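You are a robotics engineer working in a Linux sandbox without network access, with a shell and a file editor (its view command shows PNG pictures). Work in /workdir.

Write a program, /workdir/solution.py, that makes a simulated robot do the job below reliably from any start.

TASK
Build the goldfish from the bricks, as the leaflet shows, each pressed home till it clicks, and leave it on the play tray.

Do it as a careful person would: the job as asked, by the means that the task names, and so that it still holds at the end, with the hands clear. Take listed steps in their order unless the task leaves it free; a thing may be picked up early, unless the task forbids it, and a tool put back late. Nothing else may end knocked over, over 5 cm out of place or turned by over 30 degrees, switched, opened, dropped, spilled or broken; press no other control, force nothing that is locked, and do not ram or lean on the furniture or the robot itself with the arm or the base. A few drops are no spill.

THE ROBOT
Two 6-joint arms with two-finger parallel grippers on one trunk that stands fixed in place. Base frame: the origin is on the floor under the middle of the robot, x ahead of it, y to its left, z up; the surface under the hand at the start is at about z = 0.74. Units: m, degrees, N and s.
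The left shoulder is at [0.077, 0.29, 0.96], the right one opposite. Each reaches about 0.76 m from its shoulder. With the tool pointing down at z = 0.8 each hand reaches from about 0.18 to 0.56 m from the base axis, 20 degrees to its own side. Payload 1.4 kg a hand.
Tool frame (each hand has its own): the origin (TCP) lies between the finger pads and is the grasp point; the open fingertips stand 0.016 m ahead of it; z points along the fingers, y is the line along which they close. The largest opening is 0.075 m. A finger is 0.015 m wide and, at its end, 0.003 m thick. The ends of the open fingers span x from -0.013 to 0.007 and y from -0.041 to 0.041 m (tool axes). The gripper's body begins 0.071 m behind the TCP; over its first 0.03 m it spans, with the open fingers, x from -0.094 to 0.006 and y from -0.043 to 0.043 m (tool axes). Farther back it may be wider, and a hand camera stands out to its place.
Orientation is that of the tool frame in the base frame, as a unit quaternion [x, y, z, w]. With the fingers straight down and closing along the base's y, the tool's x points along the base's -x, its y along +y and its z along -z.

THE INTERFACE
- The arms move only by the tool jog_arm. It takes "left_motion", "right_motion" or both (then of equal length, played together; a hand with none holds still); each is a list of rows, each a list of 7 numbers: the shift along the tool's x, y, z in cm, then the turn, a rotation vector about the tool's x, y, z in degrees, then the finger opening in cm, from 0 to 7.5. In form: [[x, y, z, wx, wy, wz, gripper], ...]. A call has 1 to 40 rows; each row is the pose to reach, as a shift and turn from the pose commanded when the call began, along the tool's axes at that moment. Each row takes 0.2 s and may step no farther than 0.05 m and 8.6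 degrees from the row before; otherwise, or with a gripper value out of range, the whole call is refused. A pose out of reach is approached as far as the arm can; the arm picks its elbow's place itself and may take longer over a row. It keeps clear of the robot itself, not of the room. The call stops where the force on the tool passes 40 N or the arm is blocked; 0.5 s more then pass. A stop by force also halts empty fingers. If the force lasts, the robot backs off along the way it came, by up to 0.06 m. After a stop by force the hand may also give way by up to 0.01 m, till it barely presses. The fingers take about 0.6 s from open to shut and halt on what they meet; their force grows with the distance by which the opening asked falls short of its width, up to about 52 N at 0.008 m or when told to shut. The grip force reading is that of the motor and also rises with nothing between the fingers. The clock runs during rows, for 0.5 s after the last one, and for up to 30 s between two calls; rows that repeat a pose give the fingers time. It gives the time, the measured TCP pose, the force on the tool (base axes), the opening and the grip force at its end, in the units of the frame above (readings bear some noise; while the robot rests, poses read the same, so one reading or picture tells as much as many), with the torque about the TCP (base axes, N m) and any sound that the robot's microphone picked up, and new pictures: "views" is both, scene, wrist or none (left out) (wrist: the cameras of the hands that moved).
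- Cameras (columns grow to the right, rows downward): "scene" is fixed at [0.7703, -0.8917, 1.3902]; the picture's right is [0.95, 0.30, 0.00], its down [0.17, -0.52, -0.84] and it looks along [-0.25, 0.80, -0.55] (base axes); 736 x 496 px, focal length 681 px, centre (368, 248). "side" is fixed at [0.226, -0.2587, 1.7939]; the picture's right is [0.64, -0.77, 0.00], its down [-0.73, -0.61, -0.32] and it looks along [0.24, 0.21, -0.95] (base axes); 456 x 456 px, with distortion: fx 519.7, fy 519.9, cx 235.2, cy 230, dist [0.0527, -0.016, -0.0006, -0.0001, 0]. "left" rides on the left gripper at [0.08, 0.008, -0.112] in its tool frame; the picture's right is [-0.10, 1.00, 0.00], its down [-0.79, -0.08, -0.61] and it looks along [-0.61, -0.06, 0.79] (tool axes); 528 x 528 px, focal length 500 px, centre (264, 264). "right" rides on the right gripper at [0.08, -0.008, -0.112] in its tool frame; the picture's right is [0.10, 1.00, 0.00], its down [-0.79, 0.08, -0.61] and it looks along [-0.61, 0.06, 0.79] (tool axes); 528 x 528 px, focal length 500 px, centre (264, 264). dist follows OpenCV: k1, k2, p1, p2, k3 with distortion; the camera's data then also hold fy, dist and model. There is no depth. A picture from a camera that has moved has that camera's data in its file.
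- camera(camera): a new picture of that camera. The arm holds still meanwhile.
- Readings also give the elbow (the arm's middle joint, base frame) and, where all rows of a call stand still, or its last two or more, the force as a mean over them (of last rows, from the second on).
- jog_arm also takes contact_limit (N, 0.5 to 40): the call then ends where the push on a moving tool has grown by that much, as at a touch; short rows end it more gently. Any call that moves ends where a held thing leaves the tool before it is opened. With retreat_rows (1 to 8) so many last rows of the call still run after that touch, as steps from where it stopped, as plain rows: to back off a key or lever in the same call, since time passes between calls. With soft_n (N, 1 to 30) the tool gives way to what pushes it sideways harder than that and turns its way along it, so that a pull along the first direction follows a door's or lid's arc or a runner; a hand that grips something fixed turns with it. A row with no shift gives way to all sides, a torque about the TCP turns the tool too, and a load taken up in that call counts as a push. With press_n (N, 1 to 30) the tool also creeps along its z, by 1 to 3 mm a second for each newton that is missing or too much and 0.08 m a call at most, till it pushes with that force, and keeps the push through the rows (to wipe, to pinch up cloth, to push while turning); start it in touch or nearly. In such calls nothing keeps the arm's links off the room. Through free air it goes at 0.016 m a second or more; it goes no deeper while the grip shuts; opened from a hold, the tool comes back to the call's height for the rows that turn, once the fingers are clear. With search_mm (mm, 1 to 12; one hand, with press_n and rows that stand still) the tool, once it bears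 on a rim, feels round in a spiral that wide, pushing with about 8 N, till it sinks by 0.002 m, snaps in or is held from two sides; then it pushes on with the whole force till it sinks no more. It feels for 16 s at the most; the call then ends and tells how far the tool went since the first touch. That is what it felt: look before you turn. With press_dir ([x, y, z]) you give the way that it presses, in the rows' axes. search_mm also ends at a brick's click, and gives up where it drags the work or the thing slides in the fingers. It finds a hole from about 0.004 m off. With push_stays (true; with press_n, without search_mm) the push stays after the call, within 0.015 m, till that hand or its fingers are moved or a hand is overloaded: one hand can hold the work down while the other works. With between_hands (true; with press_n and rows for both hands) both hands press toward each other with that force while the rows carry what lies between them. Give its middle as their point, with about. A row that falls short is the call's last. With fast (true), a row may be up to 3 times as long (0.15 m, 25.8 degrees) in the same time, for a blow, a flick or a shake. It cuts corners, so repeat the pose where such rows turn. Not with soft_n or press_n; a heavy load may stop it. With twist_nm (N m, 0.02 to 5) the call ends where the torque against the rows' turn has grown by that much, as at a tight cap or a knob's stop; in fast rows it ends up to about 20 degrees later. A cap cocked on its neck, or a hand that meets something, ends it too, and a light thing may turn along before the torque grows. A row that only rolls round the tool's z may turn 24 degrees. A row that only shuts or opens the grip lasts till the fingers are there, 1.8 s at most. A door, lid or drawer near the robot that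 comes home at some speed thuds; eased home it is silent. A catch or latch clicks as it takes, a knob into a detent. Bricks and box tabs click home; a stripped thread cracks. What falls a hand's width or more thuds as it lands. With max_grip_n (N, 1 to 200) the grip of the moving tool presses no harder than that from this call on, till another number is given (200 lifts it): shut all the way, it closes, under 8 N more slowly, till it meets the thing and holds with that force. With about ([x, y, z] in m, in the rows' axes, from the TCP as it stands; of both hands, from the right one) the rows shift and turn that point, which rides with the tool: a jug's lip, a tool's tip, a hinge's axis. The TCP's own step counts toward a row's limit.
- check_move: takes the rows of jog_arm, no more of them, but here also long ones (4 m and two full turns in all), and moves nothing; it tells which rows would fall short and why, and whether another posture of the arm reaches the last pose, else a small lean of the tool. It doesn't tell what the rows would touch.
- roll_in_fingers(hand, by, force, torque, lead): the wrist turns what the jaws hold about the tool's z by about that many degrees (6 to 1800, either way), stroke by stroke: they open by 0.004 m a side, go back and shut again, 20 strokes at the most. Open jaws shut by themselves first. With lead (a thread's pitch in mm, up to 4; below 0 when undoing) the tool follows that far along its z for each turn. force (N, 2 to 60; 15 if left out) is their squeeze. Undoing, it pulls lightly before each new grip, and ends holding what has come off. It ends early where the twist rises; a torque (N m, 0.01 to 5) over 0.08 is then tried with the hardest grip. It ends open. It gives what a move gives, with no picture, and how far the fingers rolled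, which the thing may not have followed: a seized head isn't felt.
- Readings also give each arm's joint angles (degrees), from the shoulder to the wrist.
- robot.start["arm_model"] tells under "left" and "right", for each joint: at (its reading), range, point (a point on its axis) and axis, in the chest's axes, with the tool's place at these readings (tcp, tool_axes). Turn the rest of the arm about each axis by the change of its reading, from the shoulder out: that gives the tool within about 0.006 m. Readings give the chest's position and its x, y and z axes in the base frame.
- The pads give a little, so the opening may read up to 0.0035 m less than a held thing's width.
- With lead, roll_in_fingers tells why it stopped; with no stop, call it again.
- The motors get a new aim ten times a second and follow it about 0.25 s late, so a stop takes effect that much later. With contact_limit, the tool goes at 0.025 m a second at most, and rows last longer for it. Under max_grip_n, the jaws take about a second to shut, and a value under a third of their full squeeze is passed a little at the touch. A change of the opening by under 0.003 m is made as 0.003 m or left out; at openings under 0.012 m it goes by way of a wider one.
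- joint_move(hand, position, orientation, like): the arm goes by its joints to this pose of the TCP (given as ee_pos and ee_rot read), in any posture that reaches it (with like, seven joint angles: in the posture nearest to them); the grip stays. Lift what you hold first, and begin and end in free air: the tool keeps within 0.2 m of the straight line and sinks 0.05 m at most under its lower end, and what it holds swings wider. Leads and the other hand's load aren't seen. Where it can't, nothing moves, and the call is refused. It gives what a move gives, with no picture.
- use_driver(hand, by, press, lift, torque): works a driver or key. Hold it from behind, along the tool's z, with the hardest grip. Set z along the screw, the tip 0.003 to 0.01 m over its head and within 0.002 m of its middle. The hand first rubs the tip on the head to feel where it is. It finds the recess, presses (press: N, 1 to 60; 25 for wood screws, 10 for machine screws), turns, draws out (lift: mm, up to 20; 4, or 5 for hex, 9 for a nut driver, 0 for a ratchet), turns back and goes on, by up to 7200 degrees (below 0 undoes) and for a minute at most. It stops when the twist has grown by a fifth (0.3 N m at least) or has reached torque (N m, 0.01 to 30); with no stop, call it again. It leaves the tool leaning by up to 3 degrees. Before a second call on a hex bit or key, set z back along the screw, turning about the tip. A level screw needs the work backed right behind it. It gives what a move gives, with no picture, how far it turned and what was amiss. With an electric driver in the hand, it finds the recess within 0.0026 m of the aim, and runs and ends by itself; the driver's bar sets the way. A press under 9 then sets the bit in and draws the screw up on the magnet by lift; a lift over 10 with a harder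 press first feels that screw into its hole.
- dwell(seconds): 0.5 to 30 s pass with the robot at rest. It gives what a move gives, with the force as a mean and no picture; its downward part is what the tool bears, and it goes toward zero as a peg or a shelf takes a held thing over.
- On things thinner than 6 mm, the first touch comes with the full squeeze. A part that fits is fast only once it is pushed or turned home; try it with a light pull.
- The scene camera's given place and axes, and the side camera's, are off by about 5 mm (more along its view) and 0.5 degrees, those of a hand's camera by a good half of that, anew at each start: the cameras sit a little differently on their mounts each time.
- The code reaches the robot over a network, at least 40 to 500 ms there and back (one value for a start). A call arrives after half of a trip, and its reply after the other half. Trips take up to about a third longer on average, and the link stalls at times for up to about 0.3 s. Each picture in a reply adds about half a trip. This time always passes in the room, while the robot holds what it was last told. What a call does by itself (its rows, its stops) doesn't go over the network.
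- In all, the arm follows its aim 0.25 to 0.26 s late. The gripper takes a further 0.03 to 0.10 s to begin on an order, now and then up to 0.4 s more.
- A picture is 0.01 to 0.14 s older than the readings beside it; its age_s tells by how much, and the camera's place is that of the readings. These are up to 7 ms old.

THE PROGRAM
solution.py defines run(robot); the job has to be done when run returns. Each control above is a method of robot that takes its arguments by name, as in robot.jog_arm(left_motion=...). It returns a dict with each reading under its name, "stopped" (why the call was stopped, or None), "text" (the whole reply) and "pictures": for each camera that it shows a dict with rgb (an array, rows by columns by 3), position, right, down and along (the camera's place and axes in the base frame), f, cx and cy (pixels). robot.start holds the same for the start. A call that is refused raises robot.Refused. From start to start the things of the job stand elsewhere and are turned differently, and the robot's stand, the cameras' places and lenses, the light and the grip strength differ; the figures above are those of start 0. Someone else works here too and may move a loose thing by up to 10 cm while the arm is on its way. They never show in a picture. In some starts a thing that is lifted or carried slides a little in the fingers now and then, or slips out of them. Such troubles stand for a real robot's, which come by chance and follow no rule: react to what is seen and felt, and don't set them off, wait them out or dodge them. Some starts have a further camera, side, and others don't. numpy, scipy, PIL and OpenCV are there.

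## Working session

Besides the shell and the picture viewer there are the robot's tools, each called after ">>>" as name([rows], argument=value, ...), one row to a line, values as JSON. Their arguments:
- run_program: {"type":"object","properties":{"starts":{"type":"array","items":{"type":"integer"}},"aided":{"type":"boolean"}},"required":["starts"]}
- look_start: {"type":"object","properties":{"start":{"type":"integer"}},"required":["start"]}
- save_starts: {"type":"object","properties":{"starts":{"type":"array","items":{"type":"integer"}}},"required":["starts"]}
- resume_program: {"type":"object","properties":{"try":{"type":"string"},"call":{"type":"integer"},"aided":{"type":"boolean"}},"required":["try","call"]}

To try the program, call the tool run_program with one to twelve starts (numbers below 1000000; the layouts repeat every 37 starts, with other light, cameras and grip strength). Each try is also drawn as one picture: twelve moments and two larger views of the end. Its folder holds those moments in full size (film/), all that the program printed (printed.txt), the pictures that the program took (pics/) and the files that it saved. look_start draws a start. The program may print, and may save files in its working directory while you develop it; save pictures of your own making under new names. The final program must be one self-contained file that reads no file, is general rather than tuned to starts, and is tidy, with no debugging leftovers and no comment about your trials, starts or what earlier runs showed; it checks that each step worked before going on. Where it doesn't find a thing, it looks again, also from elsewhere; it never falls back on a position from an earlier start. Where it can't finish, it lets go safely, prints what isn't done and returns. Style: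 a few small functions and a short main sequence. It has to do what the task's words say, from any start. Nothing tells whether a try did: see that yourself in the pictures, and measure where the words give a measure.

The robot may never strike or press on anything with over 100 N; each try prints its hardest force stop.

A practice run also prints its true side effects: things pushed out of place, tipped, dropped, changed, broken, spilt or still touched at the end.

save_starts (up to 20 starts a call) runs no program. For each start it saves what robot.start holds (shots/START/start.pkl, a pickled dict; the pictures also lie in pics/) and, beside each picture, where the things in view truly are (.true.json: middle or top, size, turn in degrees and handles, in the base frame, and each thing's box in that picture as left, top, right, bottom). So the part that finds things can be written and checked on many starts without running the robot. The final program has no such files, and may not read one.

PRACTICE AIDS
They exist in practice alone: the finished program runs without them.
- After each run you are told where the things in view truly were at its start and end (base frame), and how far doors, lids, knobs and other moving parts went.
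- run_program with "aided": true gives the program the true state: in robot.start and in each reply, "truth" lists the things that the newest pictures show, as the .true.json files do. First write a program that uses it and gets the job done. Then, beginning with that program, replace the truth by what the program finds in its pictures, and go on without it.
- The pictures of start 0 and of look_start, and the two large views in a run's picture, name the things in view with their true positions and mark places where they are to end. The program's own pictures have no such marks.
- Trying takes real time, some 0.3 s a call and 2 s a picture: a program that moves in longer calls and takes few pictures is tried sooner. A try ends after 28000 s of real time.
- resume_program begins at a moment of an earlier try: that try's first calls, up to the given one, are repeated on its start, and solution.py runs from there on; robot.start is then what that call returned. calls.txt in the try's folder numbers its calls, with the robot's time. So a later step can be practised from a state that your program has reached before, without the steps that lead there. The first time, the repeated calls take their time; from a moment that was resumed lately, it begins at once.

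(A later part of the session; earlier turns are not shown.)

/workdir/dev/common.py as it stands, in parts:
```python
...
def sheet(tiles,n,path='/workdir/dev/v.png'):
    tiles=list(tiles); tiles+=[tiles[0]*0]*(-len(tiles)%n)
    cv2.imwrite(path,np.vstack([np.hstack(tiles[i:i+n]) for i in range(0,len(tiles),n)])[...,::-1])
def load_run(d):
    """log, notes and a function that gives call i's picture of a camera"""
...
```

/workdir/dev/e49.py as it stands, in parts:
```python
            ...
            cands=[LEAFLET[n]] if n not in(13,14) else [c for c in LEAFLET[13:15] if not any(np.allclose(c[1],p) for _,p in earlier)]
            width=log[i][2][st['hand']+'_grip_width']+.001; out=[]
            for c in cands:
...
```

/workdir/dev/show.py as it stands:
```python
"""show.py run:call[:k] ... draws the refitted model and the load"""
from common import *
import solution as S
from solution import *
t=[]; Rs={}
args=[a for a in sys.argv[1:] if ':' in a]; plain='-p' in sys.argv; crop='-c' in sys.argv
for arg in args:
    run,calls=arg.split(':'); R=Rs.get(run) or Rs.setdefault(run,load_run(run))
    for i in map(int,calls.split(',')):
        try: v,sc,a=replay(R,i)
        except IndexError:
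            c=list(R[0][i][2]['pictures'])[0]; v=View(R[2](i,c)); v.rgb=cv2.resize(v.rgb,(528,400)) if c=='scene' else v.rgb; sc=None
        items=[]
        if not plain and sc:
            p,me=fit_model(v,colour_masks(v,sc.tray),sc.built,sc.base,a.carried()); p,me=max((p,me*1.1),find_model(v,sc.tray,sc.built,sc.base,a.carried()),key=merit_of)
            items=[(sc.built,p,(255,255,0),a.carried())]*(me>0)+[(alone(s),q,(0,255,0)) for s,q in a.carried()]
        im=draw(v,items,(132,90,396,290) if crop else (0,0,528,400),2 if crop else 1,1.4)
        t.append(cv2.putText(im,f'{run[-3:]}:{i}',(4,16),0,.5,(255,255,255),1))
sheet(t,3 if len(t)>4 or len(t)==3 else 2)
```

```bash
cd /workdir && grep -n "TROUBLE\|strays\|RECOVER\|noted\|plate \[" runs/028_start556/trace.txt | sed -n '10,40p' | cut -c1-400; grep -h "strays" runs/028_*/trace.txt | grep -v '\[\]$' | wc -l;  grep "strays" runs/028_*/trace.txt | grep -v 556 | cut -c1-400
```

```text
20:22 noted right 17 of 17 [('white 1x2 brick', 0.63)]
22:31 plate [538.2 106.4 749.4  88.9   1.3]
75:71   see green 2x2 round plate [-4.6   2.63 -3.32  0.57  0.05  0.06] 0.16
76:72   see green 2x2 round plate [-2.39  0.01 -0.49 -0.01 -0.09 -0.05] 0.55
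77:73   see green 2x2 round plate [-0.15  1.05  0.39  0.11 -0.31 -0.  ] 0.54
78:74   see green 2x2 round plate [ 2.82 -0.8  -0.15 -0.07  0.19  0.49] 0.53
79:75   see green 2x2 round plate [-0.25 -0.52 -0.33 -0.03  0.13 -0.4 ] 0.54
97:90   see white 2x4 plate [ 1.73  2.52  0.02 -0.16  0.46 -0.06] 0.24
98:91   see white 2x4 plate [ 0.66  0.61 -0.2   0.06 -0.32  0.24] 0.56
99:92   see white 2x4 plate [-0.83 -0.13 -0.09 -0.05  0.09 -0.03] 0.55
105:98   see white 2x4 plate [-0.72 -0.02  0.7   0.18 -0.79  0.05] 0.54
107:101   see white 2x4 plate [ 2.56 -5.13  5.08  0.16 -0.09  0.58] 0.22
108:102   see white 2x4 plate [-2.3  -1.81 -2.84  0.42 -0.31  0.09] 0.57
109:103   see white 2x4 plate [ 1.75 -0.64  0.66 -0.27  0.17  0.04] 0.56
110:104   see white 2x4 plate [-1.39  3.26 -0.16  0.09 -0.02 -0.25] 0.55
199:180   see yellow 2x4 plate [ 7.07 -3.84 -3.9   0.56  0.08 -0.54] 0.23
200:181   see yellow 2x4 plate [ 3.22 -1.01 -0.21 -0.48 -0.37 -0.33] 0.57
201:182   see yellow 2x4 plate [-0.26  0.12 -0.11 -0.04  0.24  0.09] 0.56
220:200   see orange 2x4 plate [-5.56 10.42 -0.08 -0.1   0.05  0.26] 0.21
221:201   see orange 2x4 plate [-1.2  -0.46 -0.12  0.75  0.23 -0.16] 0.51
227:207   see orange 2x4 plate [-0.47 -0.17  1.56  0.36 -0.29  0.23] 0.52
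229:210   see orange 2x4 plate [ 2.84 -0.79 -4.04  1.08  1.09 -0.05] 0.23
230:211   see orange 2x4 plate [ 0.02 -3.6  -1.6  -0.07  0.01  0.28] 0.66
231:212   see orange 2x4 plate [ 0.12  0.77  0.09  0.28 -0.04 -0.15] 0.66
232:213   see orange 2x4 plate [-1.2   2.18 -0.43 -0.18  0.03 -0.19] 0.66
233:214   see orange 2x4 plate [-0.46  0.14 -0.15  0.07 -0.06  0.06] 0.66
255:228   see orange 2x3 plate [-4.54 17.25 -0.86  0.59  1.12 -0.88] 0.19
256:229   see orange 2x3 plate [ 0.5   1.    0.07 -0.98 -0.22  0.21] 0.61
257:230   see orange 2x3 plate [ 0.01 -0.29 -0.1   0.07  0.31  0.06] 0.58
326:287 plate [496.1 150.  740.7  69.5   0.7]
328:290 TROUBLE in see_brick the red 2x2 sloped brick isn't where it was
12
runs/028_start558/trace.txt:219 strays [('orange 2x2 sloped brick', 0.69, array([519. , 153.8, 744. ,  75.3,   0. ]))]
runs/028_start558/trace.txt:220 strays [('orange 2x2 sloped brick', 0.78, array([402.6,  -7.9, 774.9, 169.8,  94.8]))]
runs/028_start558/trace.txt:221 strays [('orange 2x2 sloped brick', 0.78, array([402.6,  -7.9, 774.9, 169.8,  94.8]))]
runs/028_start558/trace.txt:222 strays [('orange 2x2 sloped brick', 0.78, array([402.6,  -7.9, 774.9, 169.8,  94.8]))]
runs/028_start558/trace.txt:223 strays []
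```

```bash
cd /workdir/dev && python show.py -p 028_start556:330,339,350,355,360,361
```

```text
(no output)
```

View /workdir/dev/v.png

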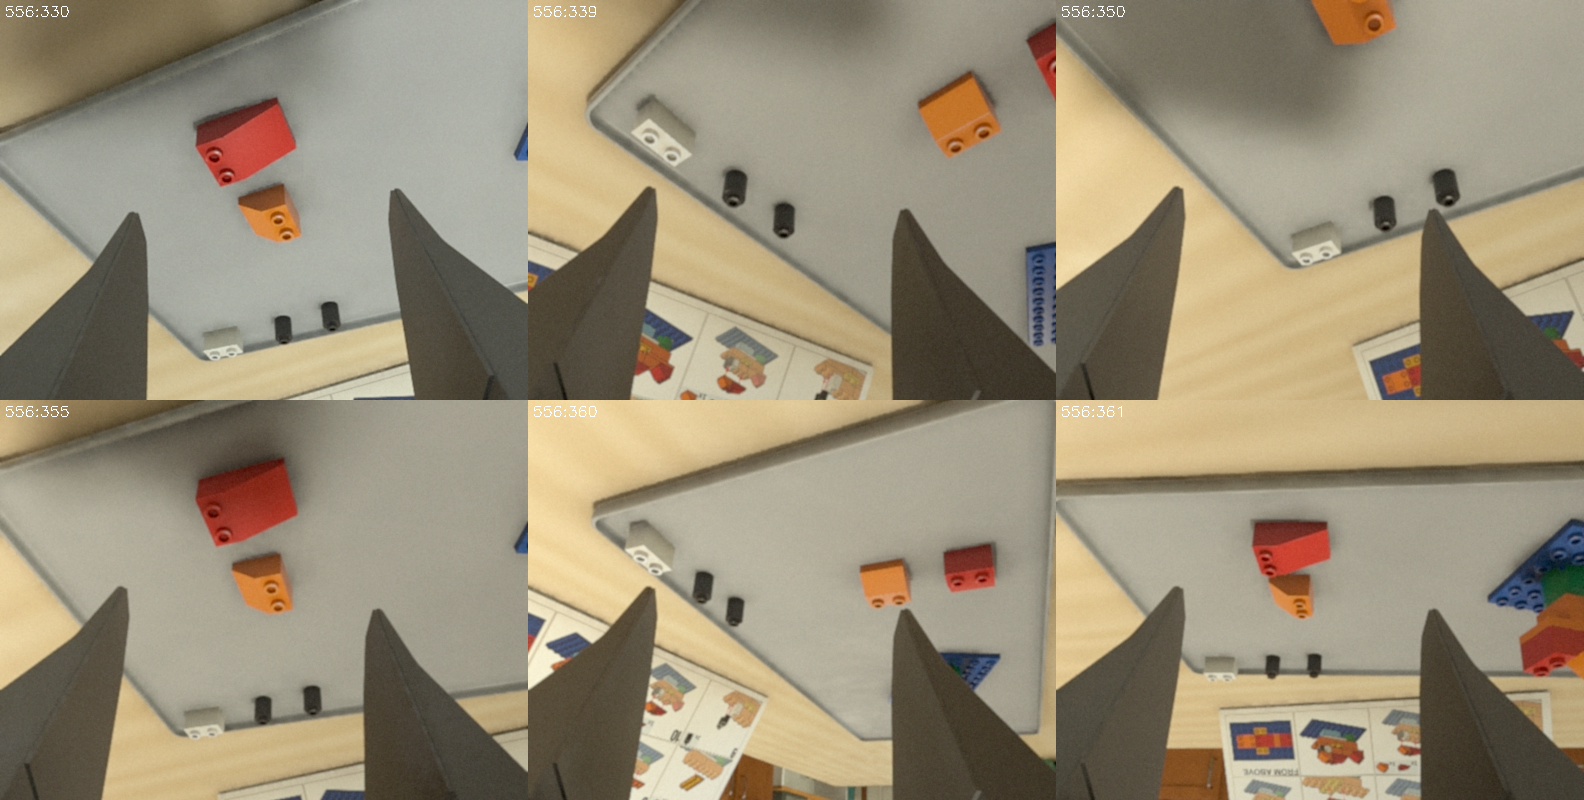

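```bash
cd /workdir && for r in 558:17 566:16 572:12; do s=${r%:*}; n=${r#*:}; echo "== $s"; awk -v n=$n '$2=="STEP" && $3==n {p=1} p{print} $2=="DONE" && $3==n {exit}' runs/028_start$s/trace.txt | grep "press_h\|heard\|tamped\|checked\|DONE\|take" | cut -c1-130 | head -24; done
```

```text
== 558
380  take orange 2x2 sloped brick right yaw -180 tilt 9 tip [0.   0.   7.94] at [ 451.2 -170.5  744.  -103.8    0. ]
393     press_h [ 0.11 -0.11 -0.02 -0.12  0.23  0.52] d -0.36 m 0.44 0.53 F 18.3
394     press_h [ 0.07 -0.12 -0.03 -0.14  0.23  0.59] d -0.36 m 0.44 0.54 F 20.7
397   checked 0.54 0.22 1
401     heard: pop
404     heard: click
407  tamped [6.5 3. ] 101 tip unclicked 1
407   checked 0.53 0.12 1
419  tamped [6.8 3. ] 83 clasp unclicked 1
429  tamped [5.5 3. ] 101 tip unclicked 1
441  tamped [4.8 3. ] 83 clasp unclicked 1
448  tamped [0.5 3. ] 82 tip unclicked 1
459  tamped [2. 3.] 73 tip unclicked 1
471  tamped [3.2 3. ] 64 clasp unclicked 1
482  tamped [6.5 3. ] 101 tip unclicked 1
494  tamped [6.8 3. ] 83 clasp unclicked 1
505  tamped [5.5 3. ] 101 tip unclicked 1
517  tamped [4.8 3. ] 83 clasp unclicked 1
524  tamped [0.5 3. ] 82 tip unclicked 1
535  tamped [2. 3.] 73 tip unclicked 1
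547  tamped [3.2 3. ] 64 clasp unclicked 1
547 DONE 17 unclicked 1 merit 0.53 clock 1387.8 real 2314
== 566
355  take red 2x3 sloped brick left yaw -180 tilt 2 tip [0.   0.   7.21] at [436.7  33.4 744.   91.6   0. ]
371     press_h [-0.02 -0.3  -0.22 -0.27  0.01  0.18] d 1.05 m 0.49 0.59 F 23.3
372     press_h [ 0.   -0.31 -0.25 -0.32  0.02  0.25] d 1.05 m 0.5 0.58 F 27.2
375   checked 0.62 0.05 1
379     heard: pop
382     heard: click
385  tamped [5.5 3. ] 101 tip unclicked 1
385   checked 0.58 0.18 1
398  tamped [4.8 3. ] 83 clasp unclicked 1
408  tamped [7.5 2.5] 82 tip unclicked 1
418  tamped [7.5 3.5] 82 tip unclicked 1
418 DONE 16 unclicked 1 merit 0.6 clock 1153.5 real 1829
== 572
272  take red 2x2 sloped brick right yaw -180 tilt 9 tip [0.   0.   7.94] at [ 477.2 -116.5  744.  -112.     0. ]
280  take red 2x2 sloped brick left yaw -180 tilt 2 tip [0.   0.   7.21] at [394.1  13.  744.  160.4   0. ]
295  take red 2x2 sloped brick left yaw -180 tilt 2 tip [0.   0.   7.21] at [394.8  11.4 744.  160.3   0. ]
307  take red 2x2 sloped brick left yaw -180 tilt 2 tip [ 0.    0.   11.21] at [391.5  17.5 744.  160.1   0. ]
318     press_h [-1.02  0.01  3.26  3.03  0.05  0.85] d 0.14 m 0.53 0.66 F 17.9
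319     press_h [-1.01  0.03  3.26  3.05  0.26  0.8 ] d 0.14 m 0.54 0.66 F 23.3
320     press_h [-1.03  0.05  3.27  3.05  0.24  0.76] d 0.14 m 0.54 0.67 F 27.5
321     press_h [-0.98  0.08  3.27  3.08  0.19  0.62] d 0.14 m 0.54 0.67 F 31.3
324     press_h [ 0.02  0.48 -0.66 -0.81  0.4   0.57] d 0.14 m 0.53 0.65 F 18.1
325     press_h [-0.05  0.43 -0.58 -0.75  0.36  0.58] d 0.14 m 0.52 0.65 F 24.6
328   checked 0.63 0.15 1
335  tamped [0.5 3. ] 82 tip unclicked 1
335   checked 0.65 0.18 1
345  tamped [2. 3.] 73 tip unclicked 1
355  tamped [5. 3.] 82 tip unclicked 1
368  tamped [3.5 3. ] 82 tip unclicked 1
368 DONE 12 unclicked 1 merit 0.58 clock 877.4 real 1440
```

```bash
cd /workdir && cat runs/0{16,17,18,19,28}_*/trace.txt | grep -o "heard.*" | sort | uniq -c; cat dev/e46.py; cat dev/e60.py
```

```text
    721 heard: click
    100 heard: click']
      3 heard: click, click
     15 heard: click, pop
      2 heard: click, pop']
      1 heard: click, pop, click
     45 heard: pop
      5 heard: pop']
      5 heard: pop, click
      4 heard: pop, pop
from common import *
from solution import *
for d in sorted(glob.glob('/workdir/runs/'+sys.argv[1]+'*')):
    log,notes=pickle.load(open(d+'/log.pkl','rb')); L=[l.split() for l in open(d+'/trace.txt') if len(l.split())>1]
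    steps=[(int(w[0]),w[2]) for w in L if w[1]=='STEP']; tag={}
    for w in L:
        if w[0].isdigit() and w[1] not in('heard:','load'): tag.setdefault(int(w[0]),w[1])
    for i,(name,kw,r,*_) in enumerate(log):
        h=[l for l in r.get('text','').split('\n') if l.startswith('heard')]
        if h and 'pop' in h[0]:
            hand='left' if 'left_motion' in kw else 'right'; st=[s for c,s in steps if c<i][-1]
            nxt=[(j-i,[l[7:] for l in log[j][2]['text'].split('\n') if l.startswith('heard')][0],tag.get(j,'')) for j in range(max(i-6,1),min(i+40,len(log))) if j!=i and 'heard' in log[j][2]['text']][:3]
            print(d[-12:],i,'step',st,tag.get(i,'?'),h[0][7:],'open',round(kw[hand+'_motion'][-1][-1],1),np.array(r[hand+'_ft_force']),nxt)
"""seatings that ended without a click, and what brought it"""
from common import *
import re
rows={}
for d in sorted(glob.glob('/workdir/runs/'+sys.argv[1]+'*')):
    log,notes=pickle.load(open(d+'/log.pkl','rb')); L=[l for l in open(d+'/trace.txt') if len(l.split())>1]
    net=np.cumsum([sum(l.count('click')-l.count('pop') for l in r[2].get('text','').split('\n') if l.startswith('heard')) for r in log])
    st=None
    for k,l in enumerate(L):
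        w=l.split()
        if w[1]=='STEP': st,c0,last=int(w[2]),int(w[0]),None
        if w[1]=='press_h': last=l
        if w[1]=='DONE' and last:
            c=int(last.split()[0]); rows.setdefault(st,[0,[]]); rows[st][0]+=1
            if net[c]<=net[c0]:
                nx=[i for i in range(c+1,int(w[0])+1) if net[i]>net[i-1]]
                def F(i): h='left' if 'left_motion' in log[i][1] else 'right'; return round(log[i][2][h+'_ft_force'][2])
                rows[st][1].append(f"{d[-3:]}:{F(c)}>"+(f"+{nx[0]-c}@{F(nx[0])}" if nx else 'NONE'))
for s in sorted(rows): print(s,rows[s][0],' '.join(rows[s][1]))
```

```bash
cd /workdir/dev && python e60.py '0[12][89]'; python e46.py '0[12][89]' | cut -c1-200; grep "click, click" ../runs/0*/trace.txt
```

```text
1 36 480:23>+8@7 558:21>+9@14 563:22>+9@14
2 36 497:26>+10@22 527:26>+1@2
3 36 
4 35 
5 35 527:29>+1@3
6 35 487:22>+6@2 497:21>+1@1
7 34 
8 34 
9 33 
10 33 448:21>+7@4 457:21>+8@4 464:23>+8@13 465:22>+9@15 486:22>+2@-1 494:24>+8@9 497:22>+8@6 501:22>+8@7 517:23>+12@29 527:21>+10@22 558:22>+8@8 563:23>+8@6 565:22>+6@6 567:23>+9@15 569:22>+8@14 572:22>+10@29
11 33 
12 31 464:17>+27@12 479:21>+6@2 486:22>+8@6 487:23>+18@20 494:23>+18@12 497:22>+6@5 512:24>+17@22 517:22>+18@12 527:22>+7@6 569:23>+7@4 572:25>NONE
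13 30 475:20>+7@8 486:19>+7@3 497:18>+8@14 505:19>+1@4 527:16>+7@4 567:19>+8@15 572:17>+9@16 574:18>+5@2
14 30 497:17>+9@14 567:14>+8@13 569:15>+8@4
15 30 450:16>NONE 462:17>+2@0 464:19>+7@9 475:18>+6@4 479:12>+23@3 486:14>+2@0 497:18>+7@4 505:13>+1@1 512:16>+2@2 517:16>+8@6 527:22>+2@1 562:14>NONE 569:16>+13@2 570:9>+19@13 572:15>+2@1 574:18>+8@13
16 29 465:26>+9@22 468:26>+9@22 494:26>+16@4 505:27>NONE 531:26>+10@28 555:26>+1@5 563:25>+8@8 566:27>+10@28 567:25>+1@5 569:26>+1@-1
17 29 446:22>+7@7 448:24>+7@6 450:22>+6@4 475:22>+10@22 497:25>+10@23 505:23>+8@13 527:22>NONE 555:21>+2@1 558:21>+10@27 563:21>+9@5 567:24>+6@4 572:22>+6@6 574:23>+9@21
018_start448 324 step 12 find_model pop, click open 0.0 [-2.8  1.5 16.5] []
018_start448 473 step 15 ? pop open 1.3 [-1.4  0.3  0.1] [(-6, 'click', 'press_h'), (15, 'click', 'draw_in'), (17, 'click', 'press_h')]
018_start450 541 step 15 draw_in pop open 0.0 [-4.3 -1.4  4.4] [(3, 'click', 'press_h')]
018_start457 243 step 10 ? click, pop open 0.0 [2.8 0.  0.9] [(7, 'click', ''), (21, 'click', 'press_h')]
018_start457 291 step 12 press_h pop open 0.0 [ 1.9  1.6 18.5] [(2, 'click', ''), (12, 'pop', 'TROUBLE')]
018_start457 303 step 12 TROUBLE pop open 0.5 [0.3 0.8 1.1] []
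018_start462 386 step 14 ? pop open 1.3 [-0.5  0.7  0.4] [(-2, 'click', 'press_h'), (6, 'click', '')]
018_start464 262 step 12 ? pop open 0.0 [0.1 0.6 1.1] [(8, 'click', 'press_h'), (35, 'click', '')]
018_start464 383 step 15 press_h pop open 0.0 [ 0.1  0.3 13.7] [(3, 'click', 'back_of')]
018_start464 430 step 15 press_h pop open 0.0 [ 1.5 -1.6 15.9] [(8, 'click', ''), (22, 'click', '')]
018_start468 353 step 16 ? pop, pop open 0.0 [ 4.4 -1.2  0.4] [(34, 'click, click', ''), (39, 'click', '')]
018_start475 326 step 13 press_h click, pop open 0.0 [-3.   0.7 11.5] [(8, 'click', ''), (36, 'click', 'press_h')]
018_start475 416 step 15 press_h click, pop open 0.0 [ 3.1 -1.1 13.2] [(3, 'pop', ''), (7, 'click', ''), (12, 'click', '')]
018_start475 419 step 15 ? pop open 1.3 [ 3.9 -1.9  3.2] [(-3, 'click, pop', 'press_h'), (4, 'click', ''), (9, 'click', '')]
018_start479 296 step 14 ? pop open 1.3 [ 0.7 -0.7  0. ] [(-2, 'click', 'press_h'), (5, 'click', ''), (11, 'pop', '')]
018_start479 307 step 15 ? pop open 2.2 [-1.   1.4  0.6] [(-6, 'click', ''), (15, 'click', 'press_h'), (38, 'click', '')]
018_start480 167 step 6 press_h click, pop open 0.0 [-5.3 -2.2 17.4] [(1, 'click', 'press_h')]
019_start486 216 step 10 see pop open 4.5 [-1.4  2.2  5.4] [(1, 'pop', 'see'), (13, 'click', ''), (19, 'click', '')]
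019_start486 217 step 10 see pop open 4.5 [-1.8  1.7  3.6] [(-1, 'pop', 'see'), (12, 'click', ''), (18, 'click', '')]
019_start487 315 step 12 press_h pop, click open 0.0 [ 3.1 -1.3 18.6] [(19, 'click', ''), (36, 'click', 'press_h')]
019_start487 372 step 14 ? pop open 1.9 [-0.6 -0.3 -0.3] [(-2, 'click', 'press_h'), (5, 'click', ''), (27, 'click', 'press_h')]
019_start494 369 step 16 ? pop open 0.0 [ 3.4 -0.5  2.7] [(-6, 'click', 'press_h'), (21, 'pop', 'draw_in'), (23, 'click', 'press_h')]
019_start494 390 step 16 draw_in pop open 0.0 [ 1.2 -0.6  5.9] [(2, 'click', 'press_h'), (18, 'click', '')]
019_start494 465 step 17 press_h pop, click open 0.0 [-0.4 -0.7 18. ] [(-1, 'click', 'draw_in'), (6, 'click', '')]
019_start497 148 step 6 press_h click, pop open 0.0 [-1.8  0.8 21.4] [(1, 'click', ''), (21, 'click', 'press_h')]
019_start497 354 step 15 press_h click, pop open 0.0 [ 2.  -2.6 12.5] [(1, 'click, pop', 'press_h'), (8, 'click', ''), (24, 'click', 'press_h')]
019_start497 355 step 15 press_h click, pop open 0.0 [ 1.8 -0.2 17.7] [(-1, 'click, pop', 'press_h'), (7, 'click', ''), (23, 'click', 'press_h')]
019_start505 406 step 16 ? pop open 0.5 [-0.1  0.3  7.3] []
019_start512 257 step 10 ? pop open 0.0 [0.9 0.3 1.8] [(-1, 'click', 'press_h'), (5, 'click', ''), (30, 'click', 'press_h')]
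019_start512 327 step 12 draw_in pop open 0.0 [0.8 0.4 3.8] []
019_start512 534 step 14 line_up pop open 0.0 [ 1.3  0.6 -0.3] [(11, 'pop', 'back_of')]
019_start512 545 step 14 back_of pop open 0.0 [ 0.3  0.6 -1. ] []
019_start512 606 step 14 ? pop open 0.5 [ 4.9  3.3 14. ] [(5, 'click', '')]
019_start512 667 step 16 ? pop open 0.0 [-0.5  1.   0.1] [(-6, 'click', ''), (13, 'click', 'line_up'), (20, 'click', 'press_h')]
019_start517 174 step 6 find_model click, pop open 0.0 [ 3.2  3.4 17.1] [(1, 'click', 'press_h'), (2, 'pop, click', ''), (17, 'click', 'press_h')]
019_start517 176 step 6 ? pop, click open 0.0 [1.4 1.7 3.7] [(-2, 'click, pop', 'find_model'), (-1, 'click', 'press_h'), (15, 'click', 'press_h')]
019_start517 489 step 15 ? pop open 0.0 [ 0.4 -1.7  0.7] [(7, 'click', ''), (8, 'click', '')]
019_start522 106 step 4 press_h pop open 0.0 [-2.2  1.7 23.9] [(-3, 'click', 'draw_in'), (24, 'pop', 'TROUBLE')]
019_start522 130 step 4 TROUBLE pop open 0.0 [ 1.3 -1.   6.8] [(28, 'pop', 'TROUBLE')]
019_start522 158 step 4 TROUBLE pop open 0.0 [-3.5  0.6  7.9] []
019_start527 118 step 5 press_h pop open 0.0 [ 0.6 -1.5 25.4] [(2, 'click', ''), (37, 'click', 'press_h')]
019_start527 301 step 12 press_h click, pop open 0.0 [-2.   0.  16.6] [(8, 'click', ''), (33, 'click', ''), (35, 'pop', 'tamped')]
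019_start527 336 step 13 tamped pop open 0.5 [-0.6  0.6 -1.6] [(-2, 'click', '')]
019_start527 422 step 14 sound pop open 0.0 [-3.6  0.7  7.9] [(11, 'click', 'draw_in'), (22, 'pop, pop', 'sound')]
019_start527 444 step 14 sound pop, pop open 0.0 [-1.2  1.9  4.1] [(20, 'click', 'sound')]
019_start527 490 step 14 press_h click, pop open 0.0 [ 2.9 -1.3 12.4] [(10, 'click', ''), (38, 'pop, pop', 'press_h')]
019_start527 528 step 15 press_h pop, pop open 0.0 [-2.6  1.5  9.6] [(3, 'click', 'press_h'), (5, 'click', ''), (13, 'pop, pop', '')]
019_start527 541 step 15 ? pop, pop open 0.5 [-0.6 -1.4 20.8] []
019_start527 626 step 17 ? pop open 0.5 [-0.8 -0.4  5.1] []
028_start558 401 step 17 ? pop open 0.5 [-0.5  0.6  5.2] [(3, 'click', '')]
028_start562 288 step 15 ? pop open 1.3 [-1.5 -0.6  0.9] [(16, 'click', 'draw_in'), (36, 'pop', '')]
028_start562 324 step 15 ? pop open 0.5 [-1.2  1.1 26.4] [(38, 'click', 'press_h')]
028_start563 69 step 3 draw_in pop open 0.0 [-2.1  1.4  5. ] [(1, 'click, click', 'press_h'), (16, 'click', 'press_h'), (30, 'click', 'press_h')]
028_start566 379 step 16 ? pop open 0.5 [-1.3  0.6  6.5] [(3, 'click', '')]
028_start567 142 step 5 draw_in pop open 0.0 [-5.3  3.6  3.3] [(1, 'click', 'draw_in'), (3, 'click', 'press_h'), (28, 'click', 'press_h')]
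028_start567 440 step 17 draw_in pop, click open 0.0 [ 3.3 -3.   4.7] [(8, 'click', '')]
028_start569 297 step 14 press_h click, pop open 0.0 [ 3.  -2.4 12. ] [(9, 'click', ''), (39, 'pop', 'draw_in')]
028_start569 336 step 15 draw_in pop open 0.0 [-4.2 -3.3  3.8] [(2, 'click', 'press_h'), (10, 'pop', ''), (16, 'click', '')]
028_start569 346 step 15 ? pop open 0.5 [-2.  -1.4  3.6] [(6, 'click', ''), (17, 'click', '')]
028_start570 373 step 15 ? pop open 1.3 [-1.2  0.2  0.4] [(17, 'click', 'press_h'), (36, 'click', '')]
028_start572 231 step 10 press_h click, pop open 0.0 [-0.4 -0.6 18.5] [(11, 'click', ''), (38, 'click', 'press_h')]
028_start572 444 step 15 ? pop open 1.3 [-1.2  1.  -0.5] [(-6, 'click', 'press_h'), (16, 'pop', 'draw_in'), (21, 'click', '')]
028_start572 460 step 15 draw_in pop open 0.0 [-4.6 -4.1  3.3] [(5, 'click', ''), (11, 'click', ''), (13, 'pop', '')]
028_start572 473 step 15 ? pop open 0.5 [ 2.8  1.6 28. ] [(-2, 'click', ''), (5, 'click', ''), (16, 'click', '')]
../runs/017_start408/trace.txt:81     heard: click, click
../runs/018_start468/trace.txt:387     heard: click, click
../runs/028_start563/trace.txt:70     heard: click, click
```

```bash
cd /workdir/dev && cat > e71.py <<'E'
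from common import *
from solution import *
t=[]
for run,calls in (('028_start558',(394,397,400,401,403,404)),('028_start566',(372,375,378,379,381,382))):
    log,notes,pic=load_run(run)
    for i in range(calls[0]-2,calls[-1]+2):
        name,kw,r,*_=log[i]; h='left' if 'left_motion' in kw else 'right'
        print(run[-3:],i,r['clock'],np.array(r[h+'_ee_pos'])*1000,np.array(r[h+'_ft_force']),r[h+'_grip_width'],[l for l in r['text'].split('\n') if l.startswith('heard')])
    for i in calls:
        c=list(log[i][2]['pictures'])[0]; im=pic(i,c)['rgb'][40:340,114:414]
        t.append(cv2.putText(cv2.resize(np.uint8(255*(im/255)**.75),None,fx=1.75,fy=1.75,interpolation=cv2.INTER_CUBIC),f'{run[-3:]}:{i}',(4,16),0,.5,(255,255,255),1))
sheet(t[1:4]+t[5:6]+t[7:10]+t[11:],4)
E
python e71.py
```

```text
558 392 1068.7 [371.4 -39.4 847.5] [-3.2 -1.8  2. ] 0.0306 []
558 393 1070.9 [371.  -40.6 842.3] [-0.4  2.  18.3] 0.0306 []
558 394 1073.1 [369.8 -41.3 840.7] [-1.   2.  20.7] 0.0306 []
558 395 1074.7 [371.4 -40.3 845.5] [-1.4 -0.8  1.9] 0.0306 []
558 396 1076.2 [371.7 -40.6 845.7] [-0.1  0.4  0.4] 0.0445 []
558 397 1077.9 [370.9 -41.3 877.1] [-1.1  0.1 -1.8] 0.0445 []
558 398 1081.9 [371.9 -29.8 908.2] [-0.3 -0.6  0.6] 0.0054 []
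558 399 1084.5 [373.3 -30.4 867.8] [-0.5 -1.2  1.4] 0.0054 []
558 400 1086.9 [373.2 -29.3 862.1] [-0.2 -0.5  4.4] 0.0054 []
558 401 1088.7 [372.8 -29.1 861.6] [-0.5  0.6  5.2] 0.0054 ['heard: pop']
558 402 1090.5 [372.8 -29.2 859.9] [-0.1  0.6 12.8] 0.0054 []
558 403 1092.2 [373.1 -30.  858.2] [ 1.4  0.2 20.9] 0.0054 []
558 404 1094.0 [370.4 -30.9 854.5] [ 1.5  0.6 27.4] 0.0054 ['heard: click']
558 405 1095.8 [370.1 -31.5 850.9] [ 1.   0.8 31.1] 0.0054 []
566 370 1034.1 [534.8 211.1 846.2] [-4.5  2.   0.4] 0.0304 []
566 371 1036.4 [531.  212.2 838.9] [ 0.8 -1.4 23.3] 0.0304 []
566 372 1038.9 [530.5 212.5 838.1] [-0.1 -1.  27.2] 0.0304 []
566 373 1041.1 [533.8 213.  842.7] [-4.6  0.2  2.1] 0.0304 []
566 374 1042.8 [534.3 212.3 843.2] [-0.5 -0.2  0.3] 0.0444 []
566 375 1044.6 [532.5 212.5 871.8] [ 0.6  0.3 -1.2] 0.0444 []
566 376 1052.1 [525.5 195.2 904.5] [-3.6 -0.2 -0.7] 0.0053 []
566 377 1055.4 [526.9 198.8 864.5] [ 4.2 -1.5  0.6] 0.0053 []
566 378 1058.0 [526.7 198.1 860.1] [-2.1  0.2  3.8] 0.0053 []
566 379 1060.1 [526.  197.8 859. ] [-1.3  0.6  6.5] 0.0053 ['heard: pop']
566 380 1062.2 [525.6 198.  858.2] [-2.2  0.7 12.2] 0.0053 []
566 381 1064.3 [525.2 197.8 857.2] [-2.2  0.7 20.8] 0.0053 []
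566 382 1066.4 [522.6 198.9 851.4] [-0.5 -0.6 27.5] 0.0053 ['heard: click']
566 383 1068.4 [522.1 198.6 850. ] [-1.8  0.4 32.3] 0.0053 []
```

View /workdir/dev/v.png

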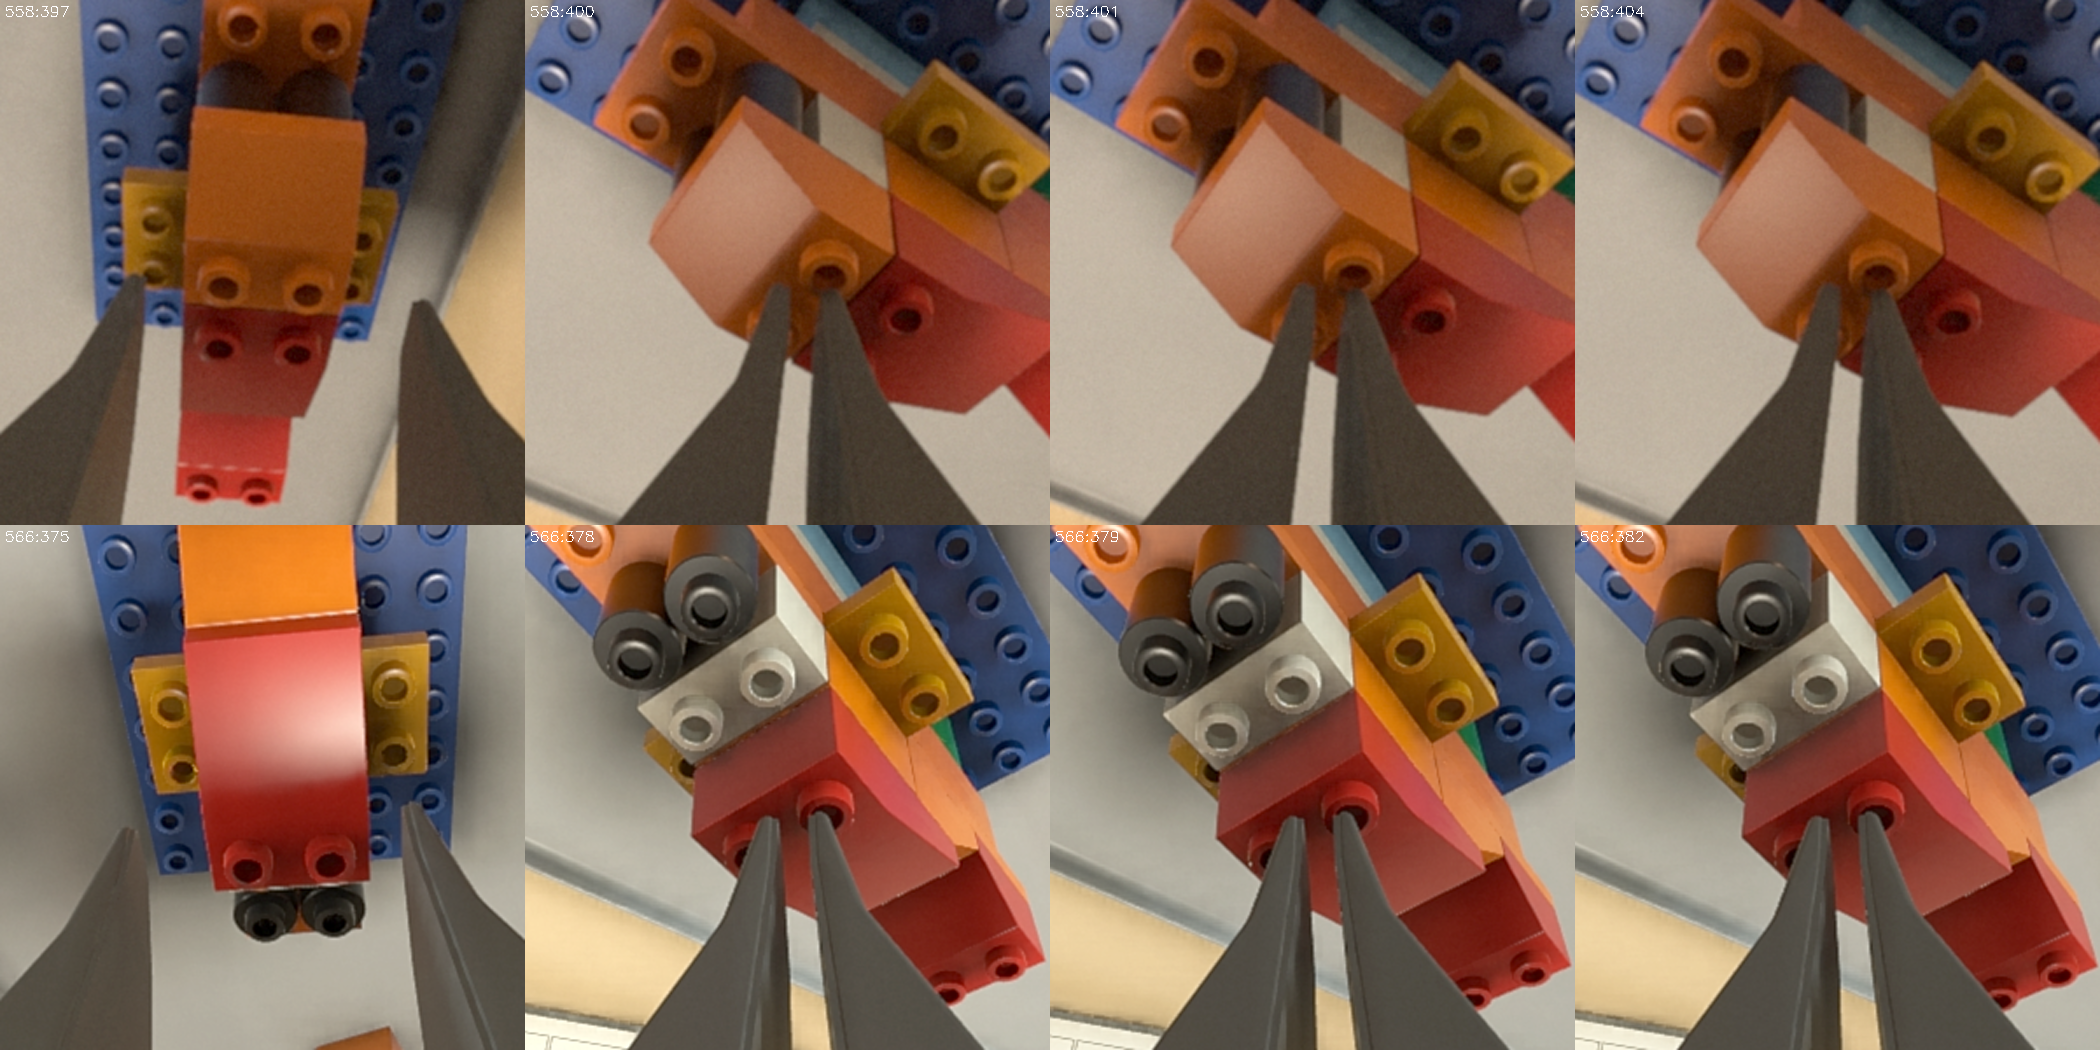

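```bash
cd /workdir && cat dev/x0.py dev/x6.py; cat runs/028_start572/printed.txt; cd dev; cat > e71.py <<'E'
from common import *
from solution import *
t=[]
for run,calls in (('028_start572',(321,325,328,331,333,339,343,345)),):
    log,notes,pic=load_run(run)
    for i in range(322,346):
        name,kw,r,*_=log[i]; h='left' if 'left_motion' in kw else 'right'
        print(run[-3:],i,r['clock'],np.array(r[h+'_ee_pos'])*1000,np.array(r[h+'_ft_force']),r[h+'_grip_width'],[l for l in r['text'].split('\n') if l.startswith('heard')])
    for i in calls:
        c=list(log[i][2]['pictures'])[0]; im=pic(i,c)['rgb'][40:340,114:414]
        t.append(cv2.putText(cv2.resize(np.uint8(255*(im/255)**.75),None,fx=1.5,fy=1.5,interpolation=cv2.INTER_CUBIC),f'{run[-3:]}:{i}',(4,16),0,.5,(255,255,255),1))
sheet(t,4)
E
python e71.py
```

```text
RUN, CALL = '019_start505', 503
def zs(robot):
    T = {}
    for c in ('scene', 'right', 'left'):
        for t in robot.camera(camera=c)['truth']:
            if 'brick' in t['name'] or 'plate' in t['name']: T[(t['name'][:26], t['centre'][1])] = (t['centre'][2], t.get('foot_top_z'), t.get('tilt'))
    print([(k[0], v) for k, v in T.items() if v[0] > .81])
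def _run(robot):
    job = restore(robot, RUN, CALL); sc = job.scene
    job.arm.reset(); locate_model(job, job.arm)
    for col, z, w in ((3.6, 12 * PLATE + PLATE + 0.0128 * 0.3 + 0.003, 0), (4.0, 12 * PLATE + 0.002, .035), (3.4, 12 * PLATE + 0.001, .035), (6.9, 9 * PLATE + 0.006, .035), (2.0, 5 * PLATE + 0.006, .035)):
        r = tamp(job, np.array([(col - 5) * PITCH, 0, z]), w); print(col, z, w, r, job.unclicked())
    zs(robot)
    for col in (4.8, 6.8):
        arm = clasp(job, col, 12 * PLATE + 0.004); t = arm.tool(); p = apply(t, FINGERTIP * UP); out = []
        for a in (1.5, 3, 4.5, 6):
            R = frame(pos=p) @ frame(Rotation.from_rotvec(sc.base[:3, 1] * np.radians(a) * (1 if col < 6 else -1)).as_matrix()) @ frame(pos=-p)
            push(arm, R @ t, p, -2 * UP); out.append((a, hear(arm)))
            if hear(arm): break
        for f in (4, 10, 18, 26, 33, 10, 0): push(arm, t, p, -f * UP); out.append((f, hear(arm)))
        arm.grip(0.049); out.append(('open', hear(arm))); arm.move(raised(t, 0.04), look=True); print(col, out, job.unclicked())
    zs(robot)
Setback: the fingers didn't get round the brick
Setback: the fingers didn't get round the brick
All bricks are in place, but 1 of them weren't heard to click.
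real time 2698 in calls 2476 calls 706 pictures 561 clock 1572.8
BUILT 17
572 322 787.6 [516.6  74.5 832.8] [ 3.4 -1.8  2.1] 0.0306 []
572 323 789.2 [518.2  75.2 831.9] [-0.3  0.5  1.4] 0.0306 []
572 324 791.1 [516.4  75.7 825.1] [ 2.1 -0.7 18.1] 0.0306 []
572 325 793.1 [514.8  75.7 822.5] [-1.6  3.5 24.6] 0.0306 []
572 326 794.8 [517.8  74.1 828.9] [ 5.1 -0.2  4.6] 0.0306 []
572 327 796.2 [516.7  73.9 827.8] [0.1 0.9 0.6] 0.0356 []
572 328 797.8 [515.1  75.1 856.1] [-0.6  1.1 -1.8] 0.0356 []
572 329 803.5 [515.3  89.  883.6] [ 4.4 -1.9  0.5] 0.005 []
572 330 808.9 [515.6  84.9 848.8] [ 1.4 -0.3  1.1] 0.005 []
572 331 811.2 [514.8  85.5 842.3] [0.4 0.3 4.5] 0.005 []
572 332 812.8 [514.7  86.1 841.4] [-0.6  0.2  7.3] 0.005 []
572 333 814.4 [514.   86.5 839.8] [-2.2  0.9 12.8] 0.005 []
572 334 815.5 [515.2  87.1 843. ] [ 1.  -0.3  0.7] 0.005 []
572 335 817.0 [516.3  86.4 875.5] [ 4.4 -2.2 -0.4] 0.005 []
572 336 818.7 [511.4  63.4 883.8] [-5.2  2.7 -1. ] 0.005 []
572 337 821.0 [507.6  62.  840.8] [1.2 0.1 0.9] 0.005 []
572 338 823.3 [506.9  62.1 830. ] [ 0.6 -1.1  4.5] 0.005 []
572 339 824.9 [506.7  61.9 829.2] [ 3.  -1.6  9.7] 0.005 []
572 340 826.5 [506.2  62.8 827.6] [-2.2  1.1 13. ] 0.005 []
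572 341 828.2 [504.2  64.  824.1] [ 2.4 -0.9 22.3] 0.0047 []
572 342 829.8 [501.   65.  817.9] [ 0.4  0.9 27.4] 0.0047 []
572 343 831.4 [500.7  65.2 816.6] [-0.5  0.9 32.7] 0.0047 []
572 344 832.9 [507.5  63.1 829.9] [-6.4  4.3  2.5] 0.0047 []
572 345 834.5 [506.5  63.5 857.4] [ 1.1  0.7 -1.8] 0.005 []
```

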